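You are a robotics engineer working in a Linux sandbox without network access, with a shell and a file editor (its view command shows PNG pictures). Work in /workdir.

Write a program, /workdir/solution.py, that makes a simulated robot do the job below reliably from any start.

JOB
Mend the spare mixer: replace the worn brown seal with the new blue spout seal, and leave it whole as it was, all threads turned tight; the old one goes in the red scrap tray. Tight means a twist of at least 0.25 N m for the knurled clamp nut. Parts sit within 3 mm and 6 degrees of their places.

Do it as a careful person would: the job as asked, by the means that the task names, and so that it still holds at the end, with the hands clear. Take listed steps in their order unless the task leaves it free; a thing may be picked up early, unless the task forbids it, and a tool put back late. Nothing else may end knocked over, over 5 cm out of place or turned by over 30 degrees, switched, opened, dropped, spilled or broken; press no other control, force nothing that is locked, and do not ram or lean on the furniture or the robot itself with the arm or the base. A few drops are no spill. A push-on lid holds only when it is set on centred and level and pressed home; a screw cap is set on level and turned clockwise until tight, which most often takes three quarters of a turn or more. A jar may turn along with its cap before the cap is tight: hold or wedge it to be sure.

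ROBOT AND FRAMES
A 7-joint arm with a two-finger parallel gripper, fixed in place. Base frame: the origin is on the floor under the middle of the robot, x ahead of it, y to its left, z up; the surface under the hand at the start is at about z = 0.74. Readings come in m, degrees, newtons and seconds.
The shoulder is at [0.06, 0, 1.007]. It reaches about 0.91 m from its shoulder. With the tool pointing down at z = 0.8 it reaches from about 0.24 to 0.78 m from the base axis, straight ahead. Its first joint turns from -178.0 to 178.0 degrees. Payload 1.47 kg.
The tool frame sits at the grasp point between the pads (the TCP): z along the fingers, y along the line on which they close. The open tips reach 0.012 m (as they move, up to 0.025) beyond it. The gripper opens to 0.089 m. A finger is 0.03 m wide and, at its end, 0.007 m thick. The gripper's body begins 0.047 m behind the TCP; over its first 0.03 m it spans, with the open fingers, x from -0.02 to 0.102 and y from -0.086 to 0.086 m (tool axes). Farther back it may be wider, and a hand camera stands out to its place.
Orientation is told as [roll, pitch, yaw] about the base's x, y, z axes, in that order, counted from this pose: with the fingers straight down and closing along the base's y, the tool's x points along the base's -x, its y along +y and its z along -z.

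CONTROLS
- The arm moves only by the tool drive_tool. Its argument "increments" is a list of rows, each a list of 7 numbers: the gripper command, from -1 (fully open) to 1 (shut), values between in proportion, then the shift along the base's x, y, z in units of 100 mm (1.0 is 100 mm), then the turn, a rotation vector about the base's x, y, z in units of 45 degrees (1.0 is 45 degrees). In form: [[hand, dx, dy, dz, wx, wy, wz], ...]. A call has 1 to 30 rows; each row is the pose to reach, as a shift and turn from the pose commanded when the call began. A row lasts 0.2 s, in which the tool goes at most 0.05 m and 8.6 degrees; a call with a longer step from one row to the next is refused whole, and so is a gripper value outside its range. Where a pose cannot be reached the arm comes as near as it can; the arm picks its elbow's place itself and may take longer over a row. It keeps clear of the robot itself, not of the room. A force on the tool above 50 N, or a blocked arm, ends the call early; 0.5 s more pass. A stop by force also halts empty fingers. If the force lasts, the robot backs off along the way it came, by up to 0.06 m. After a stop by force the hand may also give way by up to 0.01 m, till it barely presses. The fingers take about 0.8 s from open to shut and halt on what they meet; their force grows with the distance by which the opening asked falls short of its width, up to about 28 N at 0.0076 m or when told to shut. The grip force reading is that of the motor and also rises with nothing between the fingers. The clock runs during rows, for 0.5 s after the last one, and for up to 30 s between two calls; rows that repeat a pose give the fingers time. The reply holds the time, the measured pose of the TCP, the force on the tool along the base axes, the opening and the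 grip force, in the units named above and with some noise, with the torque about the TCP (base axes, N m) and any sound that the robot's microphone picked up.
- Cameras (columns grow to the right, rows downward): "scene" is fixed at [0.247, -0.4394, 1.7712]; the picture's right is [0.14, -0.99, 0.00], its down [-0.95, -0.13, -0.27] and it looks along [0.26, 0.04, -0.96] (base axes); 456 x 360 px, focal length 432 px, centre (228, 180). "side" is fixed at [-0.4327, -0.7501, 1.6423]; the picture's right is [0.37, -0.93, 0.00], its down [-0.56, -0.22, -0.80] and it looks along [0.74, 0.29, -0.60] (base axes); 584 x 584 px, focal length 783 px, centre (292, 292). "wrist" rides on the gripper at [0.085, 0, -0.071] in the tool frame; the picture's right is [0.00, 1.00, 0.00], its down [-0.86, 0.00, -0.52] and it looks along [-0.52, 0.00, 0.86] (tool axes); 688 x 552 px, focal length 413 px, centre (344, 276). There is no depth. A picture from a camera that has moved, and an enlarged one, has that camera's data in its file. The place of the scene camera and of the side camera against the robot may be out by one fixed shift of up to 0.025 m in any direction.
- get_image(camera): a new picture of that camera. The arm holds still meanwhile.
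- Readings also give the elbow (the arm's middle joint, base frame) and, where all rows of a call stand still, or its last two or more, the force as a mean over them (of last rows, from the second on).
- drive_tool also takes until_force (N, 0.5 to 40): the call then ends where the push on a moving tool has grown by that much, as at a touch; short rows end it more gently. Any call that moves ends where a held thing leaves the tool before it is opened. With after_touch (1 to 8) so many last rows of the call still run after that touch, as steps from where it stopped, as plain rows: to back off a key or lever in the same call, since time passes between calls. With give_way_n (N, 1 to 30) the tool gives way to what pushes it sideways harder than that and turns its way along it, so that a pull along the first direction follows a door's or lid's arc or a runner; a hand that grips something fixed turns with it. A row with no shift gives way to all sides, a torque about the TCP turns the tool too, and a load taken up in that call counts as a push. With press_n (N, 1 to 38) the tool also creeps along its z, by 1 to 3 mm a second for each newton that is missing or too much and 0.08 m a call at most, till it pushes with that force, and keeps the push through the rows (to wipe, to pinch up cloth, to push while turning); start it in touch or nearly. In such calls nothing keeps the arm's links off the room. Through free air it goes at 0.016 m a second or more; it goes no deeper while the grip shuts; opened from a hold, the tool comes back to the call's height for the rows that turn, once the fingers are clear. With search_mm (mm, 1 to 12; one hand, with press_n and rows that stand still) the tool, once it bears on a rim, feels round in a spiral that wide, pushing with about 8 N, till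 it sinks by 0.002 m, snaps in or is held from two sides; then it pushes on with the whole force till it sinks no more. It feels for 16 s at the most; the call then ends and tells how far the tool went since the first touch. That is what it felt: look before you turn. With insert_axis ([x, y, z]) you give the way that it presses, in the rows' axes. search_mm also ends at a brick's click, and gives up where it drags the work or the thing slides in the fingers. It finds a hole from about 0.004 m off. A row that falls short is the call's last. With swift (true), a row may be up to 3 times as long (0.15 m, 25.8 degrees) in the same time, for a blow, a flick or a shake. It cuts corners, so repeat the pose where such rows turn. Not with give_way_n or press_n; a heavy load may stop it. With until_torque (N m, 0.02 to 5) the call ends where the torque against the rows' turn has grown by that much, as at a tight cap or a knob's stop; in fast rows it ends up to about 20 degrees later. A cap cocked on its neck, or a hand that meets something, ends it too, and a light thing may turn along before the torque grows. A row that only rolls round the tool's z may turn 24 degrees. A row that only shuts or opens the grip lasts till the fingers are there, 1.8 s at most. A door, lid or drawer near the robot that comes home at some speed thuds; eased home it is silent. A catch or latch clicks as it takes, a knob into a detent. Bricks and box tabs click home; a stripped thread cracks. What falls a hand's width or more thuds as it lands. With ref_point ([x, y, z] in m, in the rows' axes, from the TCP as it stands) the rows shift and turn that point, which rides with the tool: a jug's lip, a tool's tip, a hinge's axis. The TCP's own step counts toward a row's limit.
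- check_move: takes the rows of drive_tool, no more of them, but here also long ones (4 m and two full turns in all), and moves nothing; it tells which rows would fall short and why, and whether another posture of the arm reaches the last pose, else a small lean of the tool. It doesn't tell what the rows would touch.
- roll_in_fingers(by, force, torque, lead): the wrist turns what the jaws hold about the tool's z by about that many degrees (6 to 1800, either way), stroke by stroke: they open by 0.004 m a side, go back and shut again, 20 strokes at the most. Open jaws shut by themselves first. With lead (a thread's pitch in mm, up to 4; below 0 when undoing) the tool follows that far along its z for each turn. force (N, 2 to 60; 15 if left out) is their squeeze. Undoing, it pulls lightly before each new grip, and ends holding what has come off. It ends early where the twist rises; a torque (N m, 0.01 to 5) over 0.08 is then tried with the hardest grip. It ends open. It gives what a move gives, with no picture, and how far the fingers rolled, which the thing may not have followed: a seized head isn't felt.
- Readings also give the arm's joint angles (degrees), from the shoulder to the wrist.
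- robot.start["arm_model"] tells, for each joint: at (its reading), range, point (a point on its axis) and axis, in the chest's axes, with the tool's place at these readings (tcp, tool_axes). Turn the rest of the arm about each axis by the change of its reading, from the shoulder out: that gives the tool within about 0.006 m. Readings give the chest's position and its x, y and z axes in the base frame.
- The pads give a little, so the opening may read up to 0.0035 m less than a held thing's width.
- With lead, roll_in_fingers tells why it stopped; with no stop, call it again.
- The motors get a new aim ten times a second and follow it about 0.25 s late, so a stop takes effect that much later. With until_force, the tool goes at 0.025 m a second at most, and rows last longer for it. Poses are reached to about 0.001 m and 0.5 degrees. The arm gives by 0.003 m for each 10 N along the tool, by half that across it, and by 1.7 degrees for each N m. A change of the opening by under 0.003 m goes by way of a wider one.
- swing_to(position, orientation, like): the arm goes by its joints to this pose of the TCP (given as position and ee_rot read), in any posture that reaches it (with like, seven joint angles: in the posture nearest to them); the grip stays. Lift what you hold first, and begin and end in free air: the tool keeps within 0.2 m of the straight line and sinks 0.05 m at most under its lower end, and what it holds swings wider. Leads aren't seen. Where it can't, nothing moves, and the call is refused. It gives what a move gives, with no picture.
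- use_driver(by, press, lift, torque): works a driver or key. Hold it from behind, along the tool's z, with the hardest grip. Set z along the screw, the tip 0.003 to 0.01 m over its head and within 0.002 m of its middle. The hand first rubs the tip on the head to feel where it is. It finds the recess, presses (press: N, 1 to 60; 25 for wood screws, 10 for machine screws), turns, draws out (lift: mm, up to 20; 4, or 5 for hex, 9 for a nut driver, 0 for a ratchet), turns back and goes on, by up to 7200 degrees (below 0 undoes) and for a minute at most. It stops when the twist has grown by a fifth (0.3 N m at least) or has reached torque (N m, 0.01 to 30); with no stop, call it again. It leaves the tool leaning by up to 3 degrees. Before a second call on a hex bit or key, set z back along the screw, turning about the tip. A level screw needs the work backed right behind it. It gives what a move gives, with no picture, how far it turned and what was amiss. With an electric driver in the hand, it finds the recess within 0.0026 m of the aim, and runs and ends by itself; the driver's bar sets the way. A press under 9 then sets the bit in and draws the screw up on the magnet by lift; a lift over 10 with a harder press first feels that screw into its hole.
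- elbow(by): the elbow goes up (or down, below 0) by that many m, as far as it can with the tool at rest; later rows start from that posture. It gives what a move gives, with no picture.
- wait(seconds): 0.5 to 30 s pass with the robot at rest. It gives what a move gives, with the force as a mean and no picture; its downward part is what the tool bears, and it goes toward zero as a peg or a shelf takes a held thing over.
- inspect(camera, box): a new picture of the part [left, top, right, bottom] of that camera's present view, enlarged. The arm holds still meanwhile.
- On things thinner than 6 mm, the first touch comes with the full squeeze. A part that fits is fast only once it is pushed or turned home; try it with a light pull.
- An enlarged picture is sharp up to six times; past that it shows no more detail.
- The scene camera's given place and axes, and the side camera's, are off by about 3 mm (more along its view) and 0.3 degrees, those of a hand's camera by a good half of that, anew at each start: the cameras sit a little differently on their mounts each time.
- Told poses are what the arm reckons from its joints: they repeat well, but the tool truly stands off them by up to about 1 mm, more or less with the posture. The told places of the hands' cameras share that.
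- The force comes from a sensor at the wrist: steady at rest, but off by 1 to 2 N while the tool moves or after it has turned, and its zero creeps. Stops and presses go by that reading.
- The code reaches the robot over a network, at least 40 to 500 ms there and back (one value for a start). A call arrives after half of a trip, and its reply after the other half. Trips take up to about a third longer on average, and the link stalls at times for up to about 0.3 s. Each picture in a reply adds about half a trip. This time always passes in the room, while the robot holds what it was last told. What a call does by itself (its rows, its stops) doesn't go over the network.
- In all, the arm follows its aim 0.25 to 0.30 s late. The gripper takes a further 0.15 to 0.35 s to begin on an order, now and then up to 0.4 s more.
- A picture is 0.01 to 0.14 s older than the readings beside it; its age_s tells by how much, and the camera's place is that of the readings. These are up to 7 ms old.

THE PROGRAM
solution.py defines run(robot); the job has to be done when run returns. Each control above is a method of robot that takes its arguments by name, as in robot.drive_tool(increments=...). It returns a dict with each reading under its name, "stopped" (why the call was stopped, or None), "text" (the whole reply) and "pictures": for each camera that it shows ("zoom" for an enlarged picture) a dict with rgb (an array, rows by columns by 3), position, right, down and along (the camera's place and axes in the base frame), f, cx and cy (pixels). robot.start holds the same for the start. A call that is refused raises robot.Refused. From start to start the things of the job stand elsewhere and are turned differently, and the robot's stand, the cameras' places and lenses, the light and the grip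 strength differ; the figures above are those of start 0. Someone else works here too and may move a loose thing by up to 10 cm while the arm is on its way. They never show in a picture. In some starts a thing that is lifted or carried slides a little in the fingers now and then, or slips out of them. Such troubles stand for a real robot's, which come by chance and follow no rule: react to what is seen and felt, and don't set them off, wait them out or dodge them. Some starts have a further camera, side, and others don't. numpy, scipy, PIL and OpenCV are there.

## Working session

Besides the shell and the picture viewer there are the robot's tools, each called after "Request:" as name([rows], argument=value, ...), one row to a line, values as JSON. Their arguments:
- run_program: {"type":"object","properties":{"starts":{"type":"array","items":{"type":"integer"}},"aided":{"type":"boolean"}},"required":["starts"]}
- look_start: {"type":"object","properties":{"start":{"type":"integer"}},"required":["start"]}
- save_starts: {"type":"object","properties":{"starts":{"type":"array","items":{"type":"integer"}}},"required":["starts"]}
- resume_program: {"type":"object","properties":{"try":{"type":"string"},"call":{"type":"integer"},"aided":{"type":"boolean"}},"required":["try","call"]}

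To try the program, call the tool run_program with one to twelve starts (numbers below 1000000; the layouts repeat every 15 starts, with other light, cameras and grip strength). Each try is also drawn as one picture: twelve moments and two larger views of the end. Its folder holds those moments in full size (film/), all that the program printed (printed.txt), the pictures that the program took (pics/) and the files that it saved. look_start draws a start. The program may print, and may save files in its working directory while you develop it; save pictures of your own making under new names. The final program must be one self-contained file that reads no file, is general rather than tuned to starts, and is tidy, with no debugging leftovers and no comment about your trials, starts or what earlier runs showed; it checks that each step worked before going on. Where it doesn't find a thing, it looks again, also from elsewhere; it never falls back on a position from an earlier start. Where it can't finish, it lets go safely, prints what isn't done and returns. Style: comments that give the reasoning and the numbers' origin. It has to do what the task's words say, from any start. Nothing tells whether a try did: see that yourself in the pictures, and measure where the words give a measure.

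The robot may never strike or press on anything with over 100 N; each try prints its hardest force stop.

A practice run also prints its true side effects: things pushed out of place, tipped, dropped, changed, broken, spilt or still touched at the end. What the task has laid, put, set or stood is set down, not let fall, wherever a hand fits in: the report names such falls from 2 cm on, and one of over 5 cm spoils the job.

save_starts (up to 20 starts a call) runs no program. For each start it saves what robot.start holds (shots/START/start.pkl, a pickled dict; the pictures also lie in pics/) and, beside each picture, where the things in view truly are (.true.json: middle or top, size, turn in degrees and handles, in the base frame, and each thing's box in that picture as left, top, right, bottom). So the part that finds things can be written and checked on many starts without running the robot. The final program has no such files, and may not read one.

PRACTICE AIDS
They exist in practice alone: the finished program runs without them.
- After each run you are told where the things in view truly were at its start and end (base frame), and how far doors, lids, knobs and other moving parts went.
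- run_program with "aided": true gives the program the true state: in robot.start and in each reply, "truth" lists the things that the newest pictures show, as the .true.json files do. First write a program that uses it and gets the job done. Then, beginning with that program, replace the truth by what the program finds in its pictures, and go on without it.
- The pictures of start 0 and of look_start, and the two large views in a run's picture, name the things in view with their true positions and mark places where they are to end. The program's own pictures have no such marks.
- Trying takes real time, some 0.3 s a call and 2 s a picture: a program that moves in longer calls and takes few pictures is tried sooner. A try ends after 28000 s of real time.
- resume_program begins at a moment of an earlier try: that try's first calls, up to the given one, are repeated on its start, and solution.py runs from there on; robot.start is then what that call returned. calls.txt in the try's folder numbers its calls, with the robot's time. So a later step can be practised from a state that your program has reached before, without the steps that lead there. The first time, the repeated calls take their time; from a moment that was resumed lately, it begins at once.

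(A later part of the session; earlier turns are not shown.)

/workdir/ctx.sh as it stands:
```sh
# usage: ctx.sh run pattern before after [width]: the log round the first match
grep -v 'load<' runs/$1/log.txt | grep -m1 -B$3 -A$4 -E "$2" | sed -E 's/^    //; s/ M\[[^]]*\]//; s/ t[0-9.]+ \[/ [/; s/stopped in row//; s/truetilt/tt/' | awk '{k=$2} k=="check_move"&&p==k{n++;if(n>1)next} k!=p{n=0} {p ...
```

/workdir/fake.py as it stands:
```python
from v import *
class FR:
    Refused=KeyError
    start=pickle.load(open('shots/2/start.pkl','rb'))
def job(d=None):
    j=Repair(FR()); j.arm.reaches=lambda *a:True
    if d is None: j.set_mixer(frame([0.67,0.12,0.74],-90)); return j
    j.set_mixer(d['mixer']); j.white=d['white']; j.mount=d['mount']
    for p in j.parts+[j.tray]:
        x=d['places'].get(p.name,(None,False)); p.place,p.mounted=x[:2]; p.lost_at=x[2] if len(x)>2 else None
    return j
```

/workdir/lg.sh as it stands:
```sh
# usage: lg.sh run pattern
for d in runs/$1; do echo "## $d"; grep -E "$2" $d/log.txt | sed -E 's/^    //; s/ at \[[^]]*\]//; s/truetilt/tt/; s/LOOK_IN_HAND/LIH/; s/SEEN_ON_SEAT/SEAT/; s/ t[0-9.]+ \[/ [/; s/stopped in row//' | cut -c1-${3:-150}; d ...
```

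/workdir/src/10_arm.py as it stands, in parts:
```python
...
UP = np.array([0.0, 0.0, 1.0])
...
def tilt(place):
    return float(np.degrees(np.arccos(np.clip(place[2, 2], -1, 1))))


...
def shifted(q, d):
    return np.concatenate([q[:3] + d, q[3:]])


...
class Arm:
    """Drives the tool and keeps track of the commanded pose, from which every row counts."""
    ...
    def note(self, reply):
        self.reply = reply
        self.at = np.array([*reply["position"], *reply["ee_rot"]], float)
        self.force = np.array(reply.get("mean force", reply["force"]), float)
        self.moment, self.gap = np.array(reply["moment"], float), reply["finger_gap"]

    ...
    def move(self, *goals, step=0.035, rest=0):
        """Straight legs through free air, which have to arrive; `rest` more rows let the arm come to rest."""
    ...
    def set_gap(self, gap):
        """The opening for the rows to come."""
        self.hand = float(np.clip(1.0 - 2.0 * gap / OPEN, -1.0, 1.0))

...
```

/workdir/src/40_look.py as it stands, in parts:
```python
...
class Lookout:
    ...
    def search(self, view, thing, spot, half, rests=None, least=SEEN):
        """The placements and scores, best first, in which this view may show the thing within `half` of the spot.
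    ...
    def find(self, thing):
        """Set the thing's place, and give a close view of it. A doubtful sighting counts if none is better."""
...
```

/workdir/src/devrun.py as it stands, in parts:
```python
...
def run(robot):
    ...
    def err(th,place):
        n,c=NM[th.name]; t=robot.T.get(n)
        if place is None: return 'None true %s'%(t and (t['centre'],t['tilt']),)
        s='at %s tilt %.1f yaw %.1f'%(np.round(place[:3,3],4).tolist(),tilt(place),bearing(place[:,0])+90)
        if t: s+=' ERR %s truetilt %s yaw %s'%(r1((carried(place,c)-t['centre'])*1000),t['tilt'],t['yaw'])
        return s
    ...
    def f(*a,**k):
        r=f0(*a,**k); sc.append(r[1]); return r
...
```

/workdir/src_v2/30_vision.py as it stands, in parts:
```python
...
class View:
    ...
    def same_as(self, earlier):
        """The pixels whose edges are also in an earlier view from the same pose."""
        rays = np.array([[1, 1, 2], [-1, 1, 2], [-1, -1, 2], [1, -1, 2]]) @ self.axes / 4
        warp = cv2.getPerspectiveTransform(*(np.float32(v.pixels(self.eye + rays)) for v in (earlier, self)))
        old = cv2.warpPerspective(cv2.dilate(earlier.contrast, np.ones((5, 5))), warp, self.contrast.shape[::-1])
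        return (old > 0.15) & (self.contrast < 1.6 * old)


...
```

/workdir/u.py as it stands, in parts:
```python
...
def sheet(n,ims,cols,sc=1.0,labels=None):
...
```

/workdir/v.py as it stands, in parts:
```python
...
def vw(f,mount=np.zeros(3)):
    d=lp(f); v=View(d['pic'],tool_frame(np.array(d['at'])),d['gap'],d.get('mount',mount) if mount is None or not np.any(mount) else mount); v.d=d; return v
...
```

View /workdir/pics/a.png

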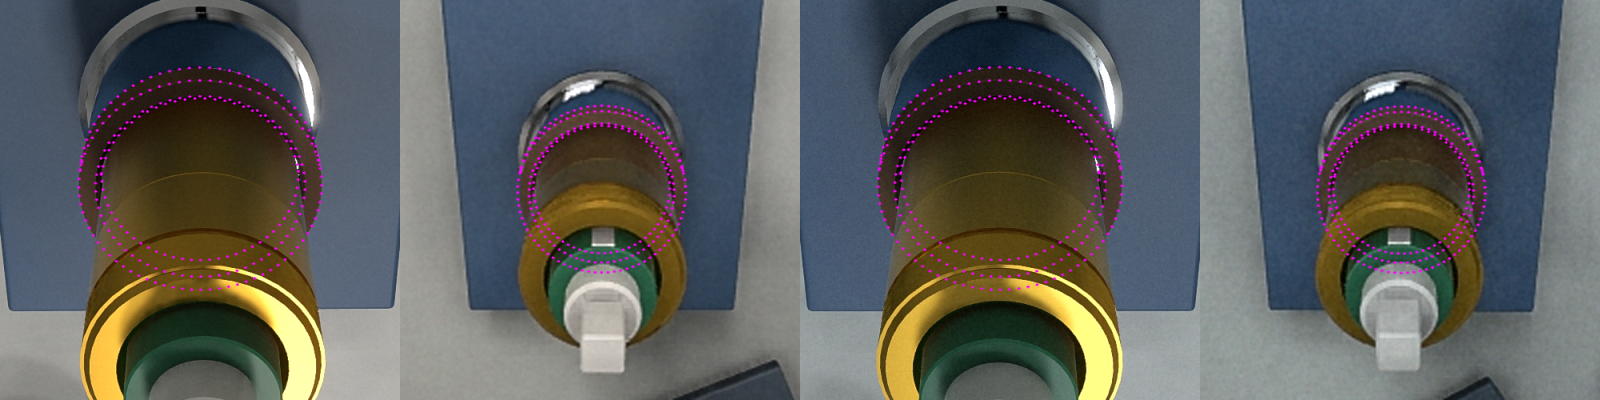

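```bash
cd /workdir && for s in 16 14 6; do echo "#### $s"; grep -E "^    (=====|PRINT|DROP|LOOK_ASLANT|CHOOSE|SET_DOWN|LOOK_IN|REFUSED|SEARCH (spout|slide|dome).*ERR)" runs/030_start$s/log.txt | sed -E 's/^    //; s/truetilt/tt/; s/LOOK_IN_HAND/LIH/; s/ all .*//; s/ sc [0-9.]+$//' > /tmp/l$s; done; grep -A26 "===== slide" /tmp/l16 | cut -c1-140; grep -A26 "===== spout" /tmp/l14 | cut -c1-140;  grep -A50 "===== dome" /tmp/l6 | grep -v SEARCH | cut -c1-140
```

```text
#### 16
#### 14
#### 6
===== slide ring park
DROP slide ring [ 0.161 -0.029  0.147] [ 11. -32.]
PRINT slide ring: dropped on purpose
SEARCH slide ring at [0.3362, 0.4234, 0.7386] tilt 2.9 yaw 90.0 ERR [2.1 0.4 -1.9] tt 180 yaw -69.0
SEARCH slide ring at [0.3341, 0.4229, 0.7406] tilt 2.1 yaw 90.0 ERR [0.1 -0.1 0.1] tt 180 yaw -69.0
LOOK_ASLANT slide ring at [0.334, 0.4221, 0.7423] tilt 4.2 yaw 90.0 ERR [0.1 -1.0 1.8] tt 180 yaw -69.0 best 0.67
CHOOSE_HOLD slide ring plain True tool [3.1 2.8 -14.9] miss 0
PRINT slide ring: it is not in the fingers
SEARCH slide ring at [0.3381, 0.4305, 0.738] tilt 0.2 yaw 90.0 ERR [2.1 2.5 -2.5] tt 180 yaw -71.0
SEARCH slide ring at [0.3362, 0.4298, 0.7408] tilt 2.5 yaw 90.0 ERR [0.1 1.9 0.3] tt 180 yaw -71.0
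LOOK_ASLANT slide ring at [0.3361, 0.4291, 0.7427] tilt 4.1 yaw 90.0 ERR [0.2 0.9 2.2] tt 180 yaw -71.0 best 0.68
CHOOSE_HOLD slide ring plain True tool [1.1 -3.9 104.9] miss 0
PRINT slide ring: it is not in the fingers
SEARCH slide ring at [0.3366, 0.4311, 0.7386] tilt 1.4 yaw 90.0 ERR [0.6 1.1 -1.9] tt 180 yaw -71.0
SEARCH slide ring at [0.3355, 0.4302, 0.7403] tilt 2.5 yaw 90.0 ERR [-0.5 0.3 -0.2] tt 180 yaw -71.0
LOOK_ASLANT slide ring at [0.3353, 0.4294, 0.7421] tilt 4.2 yaw 90.1 ERR [-0.6 -0.7 1.6] tt 180 yaw -71.0 best 0.67
CHOOSE_HOLD slide ring plain True tool [1.1 -4.1 104.9] miss 0
PRINT slide ring: it is not in the fingers
SEARCH slide ring at [0.3352, 0.431, 0.7379] tilt 0.4 yaw 90.0 ERR [1.2 1.0 -2.6] tt 180 yaw -69.0
SEARCH slide ring at [0.3337, 0.4305, 0.7404] tilt 2.0 yaw 90.0 ERR [-0.4 0.5 -0.1] tt 180 yaw -69.0
LOOK_ASLANT slide ring at [0.3335, 0.4295, 0.7423] tilt 4.2 yaw 90.0 ERR [-0.4 -0.6 1.8] tt 180 yaw -69.0 best 0.67
CHOOSE_HOLD slide ring plain True tool [1.1 -4.1 104.9] miss 0
PRINT slide ring: it is not in the fingers
SEARCH slide ring at [0.335, 0.4313, 0.7388] tilt 1.4 yaw 90.0 ERR [1.0 0.4 -1.7] tt 180 yaw -69.0
SEARCH slide ring at [0.334, 0.4306, 0.7404] tilt 2.5 yaw 90.0 ERR [-0.0 -0.3 -0.1] tt 180 yaw -69.0
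LOOK_ASLANT slide ring at [0.3339, 0.4301, 0.7422] tilt 4.2 yaw 90.0 ERR [0.0 -1.1 1.7] tt 180 yaw -69.0 best 0.67
CHOOSE_HOLD slide ring plain True tool [0.9 -4.1 104.9] miss 0
===== spout park
DROP spout [ 0.121 -0.042  0.15 ] [ -2. -10.]
PRINT spout: dropped on purpose
SEARCH spout at [0.4791, 0.3572, 0.7661] tilt 95.2 yaw 61.2 ERR [1.9 0.3 -2.0] tt 92 yaw -54.0
SEARCH spout at [0.4748, 0.36, 0.7683] tilt 97.1 yaw 61.4 ERR [-1.9 3.1 3.2] tt 92 yaw -54.0
LOOK_ASLANT spout at [0.4773, 0.3583, 0.7644] tilt 94.4 yaw 61.0 ERR [-0.2 1.1 -3.2] tt 92 yaw -54.0 best 0.48
SEARCH spout at [0.4746, 0.3609, 0.7669] tilt 98.3 yaw 61.3 ERR [-2.4 4.3 -2.1] tt 92 yaw -54.0
LOOK_ASLANT spout at [0.4775, 0.3586, 0.7638] tilt 94.8 yaw 60.7 ERR [-0.2 1.2 -3.3] tt 92 yaw -54.0 best 0.49
SEARCH spout at [0.477, 0.3557, 0.7647] tilt 88.0 yaw 62.5 ERR [0.8 -0.1 -5.3] tt 92 yaw -54.0
SEARCH spout at [0.4795, 0.3567, 0.7672] tilt 94.4 yaw 60.9 ERR [2.4 -0.8 9.3] tt 92 yaw -54.0
LOOK_ASLANT spout at [0.4775, 0.3582, 0.7648] tilt 94.8 yaw 60.8 ERR [-0.1 0.9 -3.0] tt 92 yaw -54.0 best 0.50
SEARCH spout at [0.4774, 0.3586, 0.7664] tilt 96.1 yaw 60.9 ERR [0.4 1.1 9.8] tt 92 yaw -54.0
LOOK_ASLANT spout at [0.4776, 0.3584, 0.7644] tilt 94.8 yaw 60.7 ERR [-0.1 1.0 -2.9] tt 92 yaw -54.0 best 0.52
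CHOOSE_HOLD spout plain False tool [18.3 5.8 -45.0] miss 29
LIH spout d [9.3 11.1 -18.8] tip [15.5 -53.3] tilt 46.0 yaw 211.8 ERR [-1.3 -1.4 -0.2] tt 44 yaw -154.0
SET_DOWN spout tool [-29.7 -5.1 110.6] uv [24.3 -8.5] miss 29
SEARCH spout at [0.6226, 0.2169, 0.7654] tilt 90.4 yaw 216.6 ERR [-2.9 -0.2 8.7] tt 92 yaw 97.0
SEARCH spout at [0.5707, 0.3824, 0.7627] tilt 90.0 yaw 0.1 ERR [-6.7 21.0 -4.5] tt 92 yaw 97.0
LOOK_ASLANT spout None true ([0.609, 0.292, 0.759], 92) best 0.00
SEARCH spout at [0.6178, 0.2201, 0.7686] tilt 95.0 yaw 212.1 ERR [-1.1 3.0 -4.2] tt 92 yaw 97.0
LOOK_ASLANT spout at [0.6199, 0.2161, 0.7668] tilt 92.0 yaw 212.4 ERR [0.6 -0.9 -5.2] tt 92 yaw 97.0 best 0.44
SEARCH spout at [0.6226, 0.2145, 0.7631] tilt 92.5 yaw 213.1 ERR [1.8 -1.7 0.9] tt 92 yaw 97.0
SEARCH spout at [0.6178, 0.2201, 0.7661] tilt 94.1 yaw 211.4 ERR [-0.9 4.2 7.0] tt 92 yaw 97.0
LOOK_ASLANT spout at [0.6198, 0.2162, 0.7662] tilt 92.6 yaw 212.5 ERR [0.2 -0.6 -3.7] tt 92 yaw 97.0 best 0.44
SEARCH spout at [0.6179, 0.2194, 0.7672] tilt 94.9 yaw 212.0 ERR [-1.0 2.5 -4.6] tt 92 yaw 97.0
LOOK_ASLANT spout at [0.6199, 0.2162, 0.7663] tilt 92.6 yaw 212.6 ERR [0.2 -0.6 -3.6] tt 92 yaw 97.0 best 0.47
CHOOSE_HOLD spout plain False tool [15.4 8.2 106.7] miss 29
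===== dome cover park
DROP dome cover [ 0.282 -0.04   0.135] [17. 30.]
PRINT dome cover: dropped on purpose
LOOK_ASLANT dome cover at [0.5956, 0.0682, 0.7621] tilt 179.8 yaw -90.0 ERR [-0.3 1.2 -1.9] tt 180 yaw 67.0 best 0.67
CHOOSE_HOLD dome cover plain False tool [-0.2 45.2 179.9] miss 95
LIH dome cover d [2.1 0.1 -14.9] tip [40.1 -0.3] tilt 95.4 yaw 62.2 ERR [2.6 -1.7 0.4] tt 97 yaw -122.0
SET_DOWN dome cover tool [0.1 -40.1 -29.4] uv [27.8 -4.4] miss 96
LOOK_ASLANT dome cover at [0.5845, 0.1281, 0.7613] tilt 178.7 yaw -90.0 ERR [-0.4 1.3 -2.7] tt 180 yaw -116.0 best 0.69
CHOOSE_HOLD dome cover plain False tool [-1.6 45.7 -166.2] miss 95
LIH dome cover d [3.4 -0.2 -14.3] tip [41.8 1.1] tilt 93.1 yaw -13.3 ERR [1.5 -1.2 1.2] tt 94 yaw 64.0
SET_DOWN dome cover tool [0.1 -40.0 -27.2] uv [27.8 -4.4] miss 93
LOOK_ASLANT dome cover at [0.5443, 0.1285, 0.7693] tilt 89.0 yaw 257.1 ERR [-4.6 -1.5 2.5] tt 90 yaw 64.0 best 0.44
LOOK_ASLANT dome cover at [0.5749, -0.0257, 0.7537] tilt 8.1 yaw 89.8 ERR [35.8 -161.9 -1.4] tt 90 yaw 64.0 best 0.45
CHOOSE_HOLD dome cover plain True tool [-4.1 7.0 -165.2] miss 0
PRINT dome cover: the fingers met something on the way down
LOOK_ASLANT dome cover at [0.535, -0.0269, 0.7708] tilt 90.9 yaw 265.7 ERR [4.6 -152.6 3.6] tt 90 yaw 64.0 best 0.42
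LOOK_ASLANT dome cover at [0.5372, -0.0688, 0.768] tilt 95.0 yaw 30.2 ERR [-10.0 -196.2 -0.0] tt 90 yaw 64.0 best 0.46
CHOOSE_HOLD dome cover plain False tool [-20.0 48.4 126.4] miss 15
PRINT dome cover: the fingers met something on the way down
LOOK_ASLANT dome cover at [0.544, 0.1273, 0.7714] tilt 89.1 yaw 252.7 ERR [-4.9 -2.8 4.6] tt 90 yaw 64.0 best 0.43
LOOK_ASLANT dome cover at [0.5326, -0.0249, 0.7704] tilt 91.1 yaw 267.7 ERR [2.2 -150.6 3.2] tt 90 yaw 64.0 best 0.44
LOOK_ASLANT dome cover at [0.5355, -0.0258, 0.7684] tilt 91.3 yaw -15.5 ERR [5.1 -151.5 1.1] tt 90 yaw 64.0 best 0.49
LOOK_ASLANT dome cover at [0.5371, -0.0638, 0.7682] tilt 94.5 yaw 26.3 ERR [-10.1 -191.2 0.2] tt 90 yaw 64.0 best 0.41
CHOOSE_HOLD dome cover plain False tool [0.7 -31.3 -130.1] miss 5
LIH dome cover d [-15.9 0.0 -7.1] tip [-49.6 0.0] tilt 5.2 yaw 110.4 ERR [-46.6 22.8 77.1] tt 180 yaw 30.0
SET_DOWN dome cover tool [-0.1 54.7 -160.0] uv [28.2 -4.5] miss 5
LOOK_ASLANT dome cover at [0.5873, 0.1154, 0.7617] tilt 179.0 yaw 270.0 ERR [-0.5 1.3 -2.3] tt 180 yaw 33.0 best 0.69
CHOOSE_HOLD dome cover plain False tool [0.1 46.0 -179.9] miss 95
```

```bash
cd /workdir && cat > nat.py <<'E'
import glob,re,sys
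tot=0
for d in sorted(glob.glob('runs/'+sys.argv[1])):
    try: L=open(d+'/log.txt').read().split('\n')
    except: continue
    ph=''
    for i,l in enumerate(L):
        if '=====' in l: ph=l.strip()[6:]; tot+=1
        if 'PRINT' in l and ('slipped' in l or 'not in the fingers' in l):
            prev=[x for x in L[max(0,i-6):i] if re.match(r'\d+ \S+ t\d',x)]
            if prev and prev[-1].split()[1].startswith('grip'): continue
            nxt=next((x for x in L[i:] if 'ERR' in x),'')
            print(d[5:],ph,'|',' > '.join(' '.join(x.split()[1:4:2]) for x in prev[-2:]),'|',re.sub(r' tilt.*truetilt',' tt',nxt[nxt.find('at'):])[:42])
print(tot,'transfers')
E
python3 nat.py '0[23]*' | cut -c1-210; sh ctx.sh 030_start14 'LOOK_IN_HAND spout' 22 12 190 | grep -vE "SEARCH|LOOK_AS"
```

```text
020_start1 slide ring park | lift<pick [0.2477,0.6294,0.9436] > go<set_down<park [0.1274,0.4436,0.8379] | at [0.13, 0.4444, 0.7403] tt 0 yaw 55.0 sc
020_start1 spout park | lift<pick [0.2812,0.5953,0.9592] > go<set_down<park [-0.0129,0.5563,0.8485] | 
020_start1 spout park | go<set_down<park [-0.0129,0.5563,0.8485] > recover [-0.0129,0.5562,0.8487] | 
020_start10 handle put_on | lift<pick [0.4919,0.1721,0.7863] > go<put_on [0.5241,0.171,0.9086] | at [0.4679, 0.1643, 0.7403] tt 0 yaw 31.0 
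020_start8 spout put_on | lift<pick [0.5364,0.0286,0.7949] > go<put_on [0.5384,0.0285,0.8119] | at [0.5779, 0.0656, 0.7451] tt 10 yaw -46.
023_start1 handle park | lift<pick [0.2472,0.6285,0.9472] > go<set_down<park [0.0185,0.61,0.9068] | at [0.1739, 0.5643, 0.7599] tt 90 yaw -26.
024_start6 handle park | lift<pick [0.3287,0.3106,0.7984] > go<set_down<park [0.3465,0.2752,0.8577] | at [0.4353, 0.4788, 0.7647] tt 174 yaw 57.
024_start6 brown seal scrap | lift<pick [0.5178,0.319,0.7863] > go<go_to_look<look_down [0.5737,0.2577,0.8657] | at [0.5638, 0.2642, 0.7561] tt 180 yaw 165
026_start6 handle park | lift<pick [0.5178,0.1761,0.7842] > go<set_down<park [0.5315,0.1587,0.8399] | at [0.5493, 0.1941, 0.7755] tt 0 yaw -32.0
026_start6 handle park | grip<close_on<pick [0.531,0.1588,0.7642] > lift<pick [0.5315,0.1586,0.7852] | at [0.5321, 0.1606, 0.7414] tt 0 yaw 4.0 a
026_start8 spout park | grip<close_on<pick [0.4425,-0.3636,0.7814] > lift<pick [0.4425,-0.3641,0.8012] | at [0.4837, -0.3234, 0.7459] tt 10 yaw -45
030_start10 clamp nut put_on | grip<close_on<pick [0.6201,0.17,0.9015] > lift<pick [0.6202,0.17,0.9428] | at [0.6185, 0.1707, 0.8706] tt 10 yaw 69.0
402 transfers
342 go<go_to_look<look_aslant [0.5224,0.2605,0.9081] [0.0,-0.3,93.2] F[-0.76,-0.44,-0.2] g0.0888/0.1 J[15,-9,108,3,57,114] 
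343 inspect lookaslant-spout
344 go<go_to_look<look_down [0.5191,0.2541,0.8947] [-0.2,31.0,-151.3] F[-1.51,-0.04,-0.28] g0.0888/0.1 J[3,4,141,-1,5,1] 
345 get_image find-spout
346 go<go_to_look<look_aslant [0.5175,0.2629,0.9087] [0.0,-0.2,89.2] F[-0.69,-0.58,-0.3] g0.0888/0.0 J[14,-7,109,2,57,119] 
347 inspect lookaslant-spout
348 check_move 'every row is in reach'
CHOOSE_HOLD spout plain False tool [18.3 5.8 -45.0] miss 29 sc 0.00
349 go<reach_for<pick [0.4948,0.2888,0.8579] [-0.1,-0.1,-67.1] F[-0.5,-0.4,-0.3] g0.0368/0.0 J[18,16,114,-6,49,-75] 
350 go<reach_for<pick [0.4922,0.2917,0.8376] [18.4,6.0,-45.0] F[-0.45,0.18,-0.57] g0.0368/0.0 J[14,26,131,12,20,-114] 
351 feel<reach_for<pick [0.5075,0.3062,0.7745] [18.4,5.9,-45.0] F[-0.1,0.0,-0.1] g0.0368/0.0 J[26,22,127,6,12,-110] 
352 reach_for<pick [0.5068,0.3051,0.7776] [18.4,6.0,-45.0] F[0.0,0.1,0.0] g0.0368/0.1 J[25,22,128,6,12,-110] 
353 grip<close_on<pick [0.5069,0.3052,0.778] [18.5,5.9,-44.9] F[0.32,0.27,0.53] g0.0208/22.7 J[25,22,128,6,12,-110] 
354 lift<pick [0.5066,0.305,0.7977] [18.2,5.8,-45.1] F[0.0,-0.1,-2.3] g0.0208/22.7 J[22,22,128,6,15,-110] 
355 check_move 'every row is in reach'
356 go<set_down<park [0.5812,0.2693,0.8598] [0.0,0.2,140.1] F[-0.6,-1.1,-2.1] g0.0208/22.6 J[29,-12,97,7,55,63] 
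357 go<set_down<park [0.5939,0.263,0.8602] [-29.4,-5.1,110.6] F[0.03,-0.63,-1.45] g0.0208/22.4 J[19,-9,125,23,8,78] 
358 inspect lookinhand-spout
LOOK_IN_HAND spout d [9.3 11.1 -18.8] tip [15.5 -53.3] tilt 46.0 yaw 211.8 ERR [-1.3 -1.4 -0.2] tt 44 yaw -154.0 sc 0.00
359 check_move 'every row is in reach'
360 go<set_down<park [0.5941,0.2626,0.8573] [-29.4,-5.1,110.6] F[-0.16,-0.58,-1.66] g0.0208/23.0 J[19,-8,125,24,7,78] 
361 feel<set_down<park [0.5948,0.2624,0.7842] [-29.7,-5.1,110.6] F[0.3,0.0,-2.5] g0.0208/22.1 J[30,4,124,29,-4,70] [' 27: touch']
362 grip<let_go<set_down [0.5943,0.2633,0.7845] [-29.7,-5.1,110.6] F[0.03,-0.08,-0.7] g0.0336/0.1 J[30,4,124,29,-4,70] 
363 let_go<set_down<park [0.5717,0.2563,0.8253] [-29.7,-5.1,110.6] F[-0.2,-0.1,0.1] g0.0336/0.1 J[20,-1,130,29,0,72] 
SET_DOWN spout tool [-29.7 -5.1 110.6] uv [24.3 -8.5] miss 29 sc 0.00
364 go<go_to_look<seek_from_afar [0.3208,0.2637,1.0856] [-0.4,31.1,-134.7] F[-0.62,0.27,-0.62] g0.0888/0.0 J[-46,-6,147,-7,48,6] 
365 get_image find-spout
366 go<go_to_look<look_down [0.5765,0.2682,0.8947] [0.1,31.0,-152.4] F[-0.28,0.14,-0.79] g0.0888/0.1 J[13,-17,128,15,9,-11] 
367 get_image find-spout
```

```bash
cd /workdir && cat > odd.py <<'E'
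import glob,re,sys
for d in sorted(glob.glob('runs/'+sys.argv[1])):
    try: L=open(d+'/log.txt').read().split('\n')
    except: continue
    ph='';seq=[];tt='?'
    def out():
        if any(x[0] in 'o' for x in seq) or len(seq)>5: print(d[5:8],d[14:],ph,' '.join(seq)[:230])
    for i,l in enumerate(L):
        if '=====' in l: out(); ph=l.split()[1]; seq=[]
        m=re.search(r'truetilt (\d+)',l)
        if m: tt=m[1]
        if 'DROP' in l: seq.append('D'+('' if l.endswith('[0 0]') else 'w'))
        if 'CHOOSE_HOLD' in l: seq.append(('P' if 'plain True' in l else 'o')+tt)
        if 'SET_DOWN' in l and seq and seq[-1][0]=='o': seq[-1]+='>'+tt
        if 'PRINT' in l and 'purpose' not in l and 'whole again' not in l and 'Not done' not in l: seq.append('!'+('FAIL' if 'Could not' in l else l.split()[-1]))
    out()
E
python3 odd.py '0[23]*'
```

```text
020 8 spout !fingers !seat !seat !reach !reach !moved
021 0 clamp !reach !found !found !found !found !moved
021 2 handle !reach !reach !reach !reach !reach !moved
021 7 handle !reach !reach !reach !reach !reach !moved
021 9 handle !reach !reach !reach !reach !reach !moved
022 9 brown !down P0 !down P0 !down P0 !down P0 !down P0 !down P0 !down
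023 1 handle !fingers o90>20 P0
024 0 handle Dw o174>95 o90>20 o0>0 P0
024 0 blue P0 D o9>1 !reach !reach !reach !reach !reach !reach !reach !reach !reach !reach !reach !reach !FAIL
024 10 handle Dw o174>94 o90>20 o174>100 o174>95 o90>21 o0>1 P0
024 10 spout Dw o92>27 o92 !reach o92 !it !it !it !it !it !it !it !it !spout !spout !spout !FAIL
024 2 clamp D P0 !down !down !down !down !down !down !down !down !down !down !down !down !down !FAIL
024 3 brown D P26 !it !it !it !it !it !it !it !it !it !it !it !it !it !FAIL
024 3 blue P0 D !found !found !found !found !found !found !found !found !found !found !found !found !found !FAIL
024 4 handle D !reach !reach !reach !reach !reach !reach !reach !reach !reach !reach !reach !reach !reach !FAIL
024 6 handle Dw o174>95 o90 !fingers o174>94 o90>20 P0
024 6 clamp P0 D o180>92 !reach !reach !reach !reach !reach !reach !reach !reach !reach !reach !reach !reach !FAIL
024 7 dome Dw o180>94 o90>23 P0
024 7 blue P0 D !found !found !found !found !found !found !found !found !found !found !found !found !found !FAIL
024 8 dome Dw o180>96 o90>173 P180
024 8 clamp !reach !found !found !found !found !found !found !found !found !found !found !found !found !found !FAIL
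026 0 handle Dw o90>38 P0
026 0 dome D o180>95 o90>35 P0
026 0 blue P0 D o8>0 P0
026 0 spout P10 Dw o10>10 o10>11 o10>11 o10>11 o10>10 o10>11 o10>11 o10>11 o10>10 o10>10 o10>11 o10>11 o10>11 !FAIL
026 10 handle Dw o0>1 P0
026 10 spout P10 Dw o92>25 o10>10 o10>11 o10>10 o10>10 o10>11 o10>11 o10>10 o10>10 o10>11 o10>11 o10>11 o10>11 !FAIL
026 13 dome D !found !found o180 !down !found o180 !fingers o180 !fingers !found !reach o180 !fingers !found !found !reach !found !FAIL
026 2 blue P0 D o162>178 P180
026 2 spout P10 D o173>114 o173>87 !reach o92 !fingers o92>19 P10
026 3 spout P10 D o10>10 o10>11 o10>10 o10>11 o10>10 o10>10 o10>10 o10>10 o10>10 o10>10 o10>10 o10>10 o10>11 !FAIL
026 4 handle D o0>1 P0
026 4 dome Dw o180>96 o180>96 o180>96 o180>95 o90>19 P0
026 4 dome P0 Dw o180>96 o180>95 o90 !fingers o90 !fingers o90>34 P0
026 6 handle Dw o0 !fingers o0>1 o0>0 o0>0 o0 !down o0>0 o0>0 o0>0 o0>0 o0 !fingers o0>1 o0>0 o0>0 !FAIL
026 8 dome D o180>97 o180>94 o90>35 P0
026 8 clamp D o180>95 o90>175 P180
026 8 spout D o40>18 o10>10 o10>10 o10>10 o10>10 o10>10 o10>10 o10>10 o10>10 o10>10 o10>10 o10 !fingers o10>10 !FAIL
026 9 handle Dw o90>41 P0
030 0 handle Dw o174>110 o174>94 o90>37 P0
030 0 dome D o180>95 o90>19 P0
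030 0 clamp Dw o40>1 P0
030 0 dome P0 D !found !found !found !found !found !found !found !found !found !found !found !found !found !FAIL
030 13 dome D o180>96 o180>95 o180>94 o90>34 P0
030 13 clamp D !found !found !found !found !found !found !found !found !found !found !found !found !found !FAIL
030 14 handle D o174>95 o90>20 P0
030 14 dome D P0 !moved !moved !moved P0
030 14 spout Dw o92>44 o92>46 o92>46 o92>46 o92>46 o92>46 o92>46 o92>46 o92>46 o92>46 o92>45 o92>46 o92>46 !FAIL
030 16 slide Dw P180 !fingers P180 !fingers P180 !fingers P180 !fingers P180 !fingers P180 !fingers P180 !fingers P180 !fingers P180 !fingers P180 !fingers P180 !fingers P180 !fingers P180 !fingers !FAIL
030 17 handle D o174>95 o90>20 o0>2 P0
030 19 brown D !found !found !found !found !found !found !found !found !found !found !found !found !found !FAIL
030 19 blue P0 D P0 !seat P0 !seat P0 !seat !reach P0 !seat !reach P0 !seat P0 !right !FAIL
030 3 blue P0 D P39 !reach P37 !reach P41 !reach P37 !reach P37 !reach P40 !reach
030 3 spout P10 D o92>15 P10
030 6 handle Dw o0>1 P0
030 6 dome Dw o180>97 o180>94 P90 !down o90 !down o90>180 o180 !down o180 !it o90 !down o90 !arrive !arrive !arrive !FAIL
030 8 dome D o180>94 o90>20 P0
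030 8 clamp D o90>44 P0
030 8 spout D o32>21 P10
030 8 brown D !found !found !found !found !found !found !found !found !found !found !found !found !found !FAIL
030 8 blue P0 !seat P0 !seat P0 !seat P0 !seat P0 !seat P0 !seat P0 !seat !FAIL
```

```bash
cd /workdir && sh ctx.sh 030_start3 'blue seal: a pose was out' 9 6 230; grep -B5 -m1 "REFUSED" runs/030_start14/log.txt | sed -E 's/ M\[[^]]*\]//' | cut -c1-200; grep "REFUSED" runs/030_*/log.txt | cut -c1-150 | uniq -c
```

```text
LOOK_ASLANT blue seal at [0.4602, 0.4839, 0.8662] tilt 39.9 yaw 2.8 ERR [1.0 -1.0 -2.5] tt 39 yaw -33.0 best 0.64 sc 0.68
217 check_move 'every row is in reach'
CHOOSE_HOLD blue seal plain True tool [-14.2 7.1 99.0] miss 2 sc 0.00
218 go<reach_for<pick [0.4443,0.4721,0.9401] [0.0,0.0,106.6] F[-0.4,-0.1,0.1] g0.0655/0.1 J[30,24,83,-12,70,132] 
219 go<reach_for<pick [0.4445,0.4706,0.9379] [-14.1,6.8,99.0] F[-0.11,-0.27,0.23] g0.0655/0.1 J[26,21,91,-27,63,150] 
220 feel<reach_for<pick [0.4567,0.4723,0.8874] [-14.1,6.8,99.0] F[-0.1,0.3,0.1] g0.0655/0.1 J[30,19,92,-29,57,152] 
221 reach_for<pick [0.4567,0.4724,0.8877] [-14.1,6.8,99.0] F[-0.14,0.19,0.05] g0.0655/0.1 J[30,19,93,-29,57,151] 
222 grip<close_on<pick [0.4568,0.4719,0.8875] [-14.1,7.2,99.0] F[-1.47,-1.19,0.34] g0.0488/21.7 J[30,19,92,-30,58,151] 
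223 lift<pick [0.4561,0.4857,0.9027] [-3.9,34.4,103.9] F[0.0,0.0,-0.1] g0.0488/22.0 J[70,9,21,-35,112,133] ['out of reach,approached as far as the arm can: row 7 (row 7: the arm is stretched; short by 0.006 m and 6.0 degrees)']
PRINT blue seal: a pose was out of reach
224 recover [0.4563,0.486,0.9032] [-4.0,34.3,103.9] F[-0.07,0.02,0.08] g0.0488/21.8 J[70,9,21,-35,112,133] 
225 lift<recover [0.4547,0.4859,0.9119] [-4.0,34.2,104.0] F[-0.1,0.2,0.2] g0.0488/21.7 J[70,2,18,-29,113,131] ['out of reach,approached as far as the arm can: row 3 (row 3: the arm is stretched; short by 0.006 m and 0.0 degrees)']
226 grip<recover [0.455,0.4858,0.9122] [-4.0,34.2,103.9] F[0.08,-0.04,0.03] g0.0661/0.1 J[69,2,21,-29,112,132] 
227 recover [0.4532,0.484,0.9271] [-4.3,34.0,104.0] F[0.1,-0.1,-0.1] g0.0661/0.1 J[67,1,21,-28,112,131] ['out of reach,approached as far as the arm can: row 3 (row 3: the arm is stretched; short by 0.008 m and 0.0 degrees)']
228 untangle [0.4516,0.4824,0.937] [-4.2,34.0,104.0] F[-0.1,0.2,-0.1] g0.0661/0.1 J[66,0,22,-28,113,131] ['out of reach,approached as far as the arm can: row 1 (row 1: the arm is stretched; short by 0.023 m and 0.0 degrees)']
229 swing<untangle [0.3431,0.3491,1.0997] [-0.1,0.2,-129.0] F[0.0,0.2,0.0] g0.0661/0.2 J[-6,2,101,0,84,0] 
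143 go<set_down<park t510.1 [0.447,0.2457,0.8403] [-0.2,0.1,-49.8] F[-0.15,-0.19,0.08] g0.0547/20.9 J[48,84,125,-55,64,-59] 
144 inspect lookinhand-dome
    LOOK_IN_HAND dome cover d [-1.3 -0.5 0.7] tip [-1.1 0.1] tilt 1.0 yaw 85.2 ERR [0.2 -0.4 -0.4] truetilt 0 yaw 41.0 sc 0.68
145 check_move 'every row is in reach'
146 untangle<go<set_down t513.6 [0.4472,0.2461,1.06] [-0.2,0.1,-49.8] F[0.2,0.1,0.0] g0.0547/21.1 J[40,107,103,-37,90,-68] 
    REFUSED swing_to it found no way there; nothing moved
      3 runs/030_start14/log.txt:    REFUSED swing_to it found no way there; nothing moved
      1 runs/030_start6/log.txt:    REFUSED swing_to it found no way there; nothing moved
```

```bash
cd /workdir && grep -vE 'load<|SEARCH|LOOK_|check_move|image|inspect' runs/030_start14/log.txt | grep -B16 -A32 -m1 "REFUSED"  | sed -E 's/ F\[[^]]*\] M\[[^]]*\]//; s/ t[0-9.]+ / /' | cut -c1-130
```

```text
125 recover [0.4472,0.2458,0.8901] [-0.2,-0.1,-45.0] g0.0456/0.0 J[4,37,126,-4,51,-100] 
126 grip<recover [0.4473,0.2458,0.8901] [-0.2,-0.1,-45.0] g0.0707/0.0 J[4,37,126,-4,51,-100] 
127 recover [0.4469,0.2461,0.9202] [-0.2,-0.1,-45.0] g0.0707/0.1 J[1,37,124,-1,55,-102] 
128 recover [0.4467,0.2455,0.9804] [-0.2,-0.2,-45.0] g0.0707/0.1 J[-3,36,118,2,65,-104] 
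129 go<go_to_look<seek_from_afar [0.3206,0.2638,1.0843] [-0.2,30.9,-135.0] g0.0888/0.0 J[-54,30,145,39,58,-30] 
131 go<go_to_look<look_down [0.4264,0.2341,0.8949] [-0.2,30.9,-147.3] g0.0888/0.1 J[-17,47,155,50,9,-38] 
133 go<go_to_look<look_aslant [0.4565,0.2137,0.8936] [0.0,-0.1,92.6] g0.0888/0.1 J[3,63,128,-4,50,118] 
    CHOOSE_HOLD dome cover plain True tool [0.3 0.2 -45.0] miss 0 sc 0.00
136 go<reach_for<pick [0.4537,0.2512,0.8325] [0.0,0.1,-59.6] g0.0707/0.0 J[46,81,124,-54,61,-50] 
137 go<reach_for<pick [0.4539,0.2537,0.7979] [0.2,0.0,-44.9] g0.0707/0.0 J[51,77,124,-61,60,-62] 
138 feel<reach_for<pick [0.4536,0.2539,0.7598] [0.1,0.0,-44.9] g0.0707/0.1 J[54,71,124,-66,57,-59] 
139 reach_for<pick [0.4536,0.2537,0.7654] [0.2,0.0,-44.9] g0.0707/0.0 J[54,72,124,-65,57,-60] 
140 grip<close_on<pick [0.4535,0.2538,0.7653] [0.2,0.0,-44.9] g0.0547/20.8 J[54,72,124,-65,57,-60] 
141 lift<pick [0.4535,0.254,0.7858] [0.2,0.0,-44.9] g0.0547/21.0 J[52,75,124,-62,59,-61] 
143 go<set_down<park [0.447,0.2457,0.8403] [-0.2,0.1,-49.8] g0.0547/20.9 J[48,84,125,-55,64,-59] 
146 untangle<go<set_down [0.4472,0.2461,1.06] [-0.2,0.1,-49.8] g0.0547/21.1 J[40,107,103,-37,90,-68] 
    REFUSED swing_to it found no way there; nothing moved
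    PRINT dome cover: it found no way there; nothing moved
147 recover [0.4472,0.2458,1.0603] [-0.2,0.1,-49.8] g0.0547/20.5 J[40,108,103,-37,90,-68] 
148 lift<recover [0.4473,0.2458,1.0703] [-0.1,0.1,-49.8] g0.0547/20.9 J[39,108,102,-37,92,-69] 
150 untangle<go<set_down [0.4474,0.2457,1.0702] [-0.1,0.1,-49.8] g0.0547/21.0 J[39,108,102,-37,92,-69] 
    REFUSED swing_to it found no way there; nothing moved
    PRINT dome cover: it found no way there; nothing moved
151 recover [0.4474,0.2457,1.0702] [-0.1,0.1,-49.8] g0.0547/21.4 J[39,108,102,-37,92,-69] 
152 lift<recover [0.4472,0.2463,1.0807] [-0.1,0.1,-49.8] g0.0547/20.6 J[38,108,100,-36,93,-69] 
154 untangle<go<set_down [0.4473,0.2461,1.0805] [-0.1,0.1,-49.8] g0.0547/20.8 J[38,108,100,-36,93,-69] 
    REFUSED swing_to it found no way there; nothing moved
    PRINT dome cover: it found no way there; nothing moved
155 recover [0.4473,0.2461,1.0805] [-0.1,0.1,-49.8] g0.0547/21.4 J[38,108,100,-36,93,-69] 
156 lift<recover [0.4472,0.2459,1.0902] [-0.2,0.1,-49.8] g0.0547/21.1 J[38,108,98,-36,94,-69] 
158 untangle<go<set_down [0.4474,0.2458,1.0901] [-0.2,0.1,-49.8] g0.0547/20.7 J[38,108,98,-36,94,-69] 
159 swing<untangle<go [0.4396,0.2409,1.1005] [-0.2,0.2,-147.4] g0.0547/21.2 J[-6,3,101,0,84,0] 
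160 go<set_down<park [0.4471,0.2461,0.8407] [0.1,1.2,-40.0] g0.0547/21.6 J[9,3,129,1,43,-109] 
163 go<set_down<park [0.4476,0.2461,0.8374] [0.1,1.2,-49.9] g0.0547/20.8 J[9,3,129,1,42,-99] 
164 feel<set_down<park [0.4466,0.2461,0.7657] [0.1,1.2,-49.9] g0.0547/20.5 J[18,0,131,2,31,-100] ['stopped in row 26: touch']
165 grip<let_go<set_down [0.4467,0.2462,0.7658] [0.1,1.2,-49.9] g0.0669/0.0 J[18,0,131,2,31,-100] 
166 let_go<set_down<park [0.4466,0.2459,0.8054] [0.1,1.2,-49.9] g0.0669/0.0 J[13,0,131,2,37,-100] 
    SET_DOWN dome cover tool [0.1 1.2 -49.9] uv [16.2 -18.0] miss 0 sc 0.63
167 go<go_to_look<look_down [0.4162,0.2255,0.8942] [0.0,31.0,-147.6] g0.0888/0.1 J[-16,-1,161,-1,4,1] 
    CHOOSE_HOLD dome cover plain True tool [0.0 -0.0 -45.0] miss 0 sc 0.00
170 go<reach_for<pick [0.4472,0.2462,0.7981] [-0.2,0.0,-45.0] g0.0707/0.1 J[14,0,130,0,36,-103] 
171 feel<reach_for<pick [0.4476,0.2462,0.7592] [-0.2,0.0,-45.0] g0.0707/0.0 J[20,0,131,0,30,-102] 
172 reach_for<pick [0.4473,0.246,0.7648] [-0.2,0.0,-45.0] g0.0707/0.0 J[19,0,131,0,31,-102] 
173 grip<close_on<pick [0.4474,0.2461,0.7648] [-0.1,0.0,-45.0] g0.0544/25.4 J[19,0,131,0,31,-102] 
174 lift<pick [0.448,0.2461,0.7848] [-0.1,0.0,-45.0] g0.0544/25.8 J[16,0,131,0,34,-102] 
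176 go<set_down<park [0.4472,0.2457,0.8397] [0.1,-0.1,-49.9] g0.0544/25.5 J[8,0,130,0,42,-98] 
179 go<set_down<park [0.4465,0.2459,0.8374] [0.0,0.9,-40.0] g0.0544/25.6 J[9,2,129,1,42,-109] 
180 feel<set_down<park [0.4473,0.2456,0.7649] [0.0,0.9,-40.0] g0.0544/25.9 J[19,2,131,0,31,-108] ['stopped in row 27: touch']
181 grip<let_go<set_down [0.4473,0.2457,0.7649] [0.0,0.9,-40.0] g0.0664/0.0 J[19,2,131,0,31,-108] 
```

```bash
cd /workdir && cat > src/t1.py <<'E'
def run(robot):
    a=Arm(robot); a.set_gap(a.gap-0.009)
    def p(): print(a.at,a.reply['joint angles'],a.reply['elbow'],a.reply['time'],a.gap,a.reply['stopped'],a.reply['text'].split('\n')[-1][:200])
    p()
    for i in range(3):
        try: a.note(robot.elbow(by=0.3)); p()
        except robot.Refused as e: print(e)
    a.move(shifted(a.aim,UP*0.02)); p()
E
cat src/10_arm.py src/t1.py > solution.py; sed -n 140,144p runs/030_start14/calls.txt | cut -c1-100
```

```text
140 505.8 s drive_tool
141 507.7 s drive_tool
142 508.1 s check_move
143 510.1 s drive_tool
144 510.5 s inspect
```

Request:
resume_program(try="030_start14", call=143, aided=true)

```text
start 14: the program ran to its end; ended at 516 s after 4 calls; force stops 0; side effects: mixer dome is still touched; picture: runs/031_start14/film.png
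truly, at the start (base frame, m): blue spout seal middle [0.252, 0.506, 0.759], turned -39.0 degrees; swivel spout middle [0.509, 0.438, 0.847], turned 45.0 degrees; slide ring middle [0.46, 0.488, 0.86], turned 45.0 degrees; knurled clamp nut middle [0.46, 0.488, 0.874], turned 45.0 degrees; dome cover middle [0.46, 0.488, 0.88], turned 45.0 degrees; mixer handle middle [0.483, 0.465, 0.911], turned 45.0 degrees; worn brown seal middle [0.46, 0.488, 0.813], turned 45.0 degrees; mixer scrap top [0.714, 0.368, 0.744], turned -45.0 degrees; mixer parts board middle [0.266, 0.6, 0.762], turned -39.0 degrees
truly, at the end (base frame, m): blue spout seal middle [0.252, 0.506, 0.759], turned -39.0 degrees; swivel spout middle [0.509, 0.438, 0.847], turned 45.0 degrees; slide ring middle [0.46, 0.488, 0.86], turned 45.0 degrees; mixer cartridge middle [0.46, 0.488, 0.876], turned 45.0 degrees; knurled clamp nut middle [0.46, 0.488, 0.874], turned 45.0 degrees; dome cover middle [0.447, 0.246, 0.847], turned 41.0 degrees; mixer handle middle [0.55, 0.159, 0.757], turned 45.0 degrees; worn brown seal middle [0.46, 0.488, 0.813], turned 45.0 degrees; mixer scrap top [0.714, 0.368, 0.744], turned -45.0 degrees; red scrap tray middle [0.714, 0.368, 0.751], turned -45.0 degrees; filter housing middle [0.771, 0.184, 0.805], turned -45.0 degrees; filter housing middle [0.834, 0.247, 0.805], turned -45.0 degrees; orange ceramic cartridge middle [0.838, 0.117, 0.788], turned -45.0 degrees; mixer parts board middle [0.266, 0.6, 0.762], turned -39.0 degrees
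[  0.4471   0.2457   0.8402  -0.2      0.1    -49.8   ] [-43.4, 47.8, 84.3, 124.9, -55.2, 63.7, -59.3] [0.2559, -0.114, 1.1998] 510.1 0.0547 None chest axes: [[1.0, 0.0, 0.0], [0.0, 1.0, 0.0], [0.0, 0.0, 1.0]]
[  0.447    0.2459   0.8406  -0.1      0.1    -49.8   ] [-13.0, 12.3, 46.1, 129.0, -12.8, 43.3, -88.4] [0.1638, 0.0151, 1.286] 512.0 0.0547 None chest axes: [[1.0, 0.0, 0.0], [0.0, 1.0, 0.0], [0.0, 0.0, 1.0]]
[  0.4469   0.2459   0.8404  -0.1      0.1    -49.8   ] [-13.1, 12.4, 46.2, 128.9, -12.9, 43.3, -88.3] [0.1639, 0.015, 1.2851] 513.2 0.0547 None chest axes: [[1.0, 0.0, 0.0], [0.0, 1.0, 0.0], [0.0, 0.0, 1.0]]
[  0.4469   0.2459   0.8404  -0.1      0.1    -49.8   ] [-13.1, 12.4, 46.2, 128.9, -12.9, 43.3, -88.3] [0.1639, 0.015, 1.2851] 514.4 0.0547 None chest axes: [[1.0, 0.0, 0.0], [0.0, 1.0, 0.0], [0.0, 0.0, 1.0]]
[  0.4472   0.2461   0.8599  -0.1      0.1    -49.8   ] [-14.2, 9.5, 47.4, 128.0, -9.5, 46.1, -90.7] [0.15, 0.017, 1.2899] 515.5 0.0547 None chest axes: [[1.0, 0.0, 0.0], [0.0, 1.0, 0.0], [0.0, 0.0, 1.0]]
```

```bash
cd /workdir && grep -E "image|inspect|SEARCH|LOOK_AS|CHOOSE" runs/030_start6/log.txt | sed -n '/lookinhand-dome/,$p' | sed -n 8,34p | sed -E 's/^    //; s/truetilt/tt/; s/ yaw [-0-9.]+//g' | cut -c1-150
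```

```text
CHOOSE_HOLD dome cover plain False tool [-1.6 45.7 -166.2] miss 95 sc 0.00
126 inspect lookinhand-dome
133 get_image find-dome
SEARCH dome cover at [0.539, 0.1297, 0.7499] tilt 30.8 ERR [7.1 -5.3 -6.8] tt 90 all 31:0.45 88:0.35 28:0.35 1:0.30 94:0.29 sc 0.48
135 get_image find-dome
SEARCH dome cover None true ([0.538, 0.135, 0.767], 90) all  sc 0.32
137 get_image find-dome
SEARCH dome cover None true ([0.538, 0.135, 0.767], 90) all  sc 0.45
139 get_image find-dome
SEARCH dome cover None true ([0.538, 0.135, 0.767], 90) all  sc 0.45
141 get_image find-dome
SEARCH dome cover None true ([0.538, 0.135, 0.767], 90) all  sc 0.00
143 get_image find-dome
SEARCH dome cover at [0.5462, 0.1287, 0.7661] tilt 88.3 ERR [-2.3 -0.5 -0.5] tt 90 all 88:0.47 93:0.41 22:0.26 sc 0.47
145 get_image find-dome
SEARCH dome cover at [0.5428, 0.1287, 0.7674] tilt 92.6 ERR [-5.9 -1.0 -0.2] tt 90 all 93:0.37 sc 0.37
147 inspect lookaslant-dome
LOOK_ASLANT dome cover at [0.5443, 0.1285, 0.7693] tilt 89.0 ERR [-4.6 -1.5 2.5] tt 90 best 0.44 sc 0.47
149 get_image find-dome
SEARCH dome cover at [0.5274, 0.1387, 0.7677] tilt 89.8 ERR [0.1 -1.8 0.7] tt 90 all 90:0.39 80:0.32 32:0.26 29:0.26 3:0.25 sc 0.44
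151 get_image find-dome
SEARCH dome cover None true ([0.538, 0.135, 0.767], 90) all  sc 0.31
153 get_image find-dome
SEARCH dome cover at [0.5795, -0.0208, 0.7548] tilt 0.4 ERR [41.4 -155.7 -0.2] tt 90 all 0:0.50 27:0.49 26:0.46 27:0.46 26:0.45 sc 0.50
155 inspect lookaslant-dome
LOOK_ASLANT dome cover at [0.5749, -0.0257, 0.7537] tilt 8.1 ERR [35.8 -161.9 -1.4] tt 90 best 0.45 sc 0.43
CHOOSE_HOLD dome cover plain True tool [-4.1 7.0 -165.2] miss 0 sc 0.00
```

```bash
cd /workdir && cat > t_x.py <<'E'
from fake import *
D='runs/030_start6/'
F=lambda n:glob.glob(D+'p%03d_*'%n)[0]
print([f[16:] for f in sorted(glob.glob(D+'p*.pkl'))[:9]])
olds=[vw(f) for f in sorted(glob.glob(D+'p*.pkl'))[:8]]
ims=[]
for n in (133,149):
    v=vw(F(n)); e=min(olds,key=lambda o:np.linalg.norm(o.eye-v.eye))
    m=v.same_as(e); im=v.rgb.copy(); im[(v.contrast>0.15)&~m]=[255,0,255]; ims.append(im.astype(np.uint8))
for n in (135,147): ims.append(cv2.resize(lp(F(n))['pic']['rgb'],(688,552)) )
sheet('a.png',ims,2,0.9)
E
python3 t_x.py
```

```text
['p003_findmixer.pkl', 'p005_surveymixer.pkl', 'p008_surveymixer.pkl', 'p011_.pkl', 'p013_.pkl', 'p015_.pkl', 'p017_surveybench.pkl', 'p034_find-handle.pkl', 'p036_find-handle.pkl']
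```

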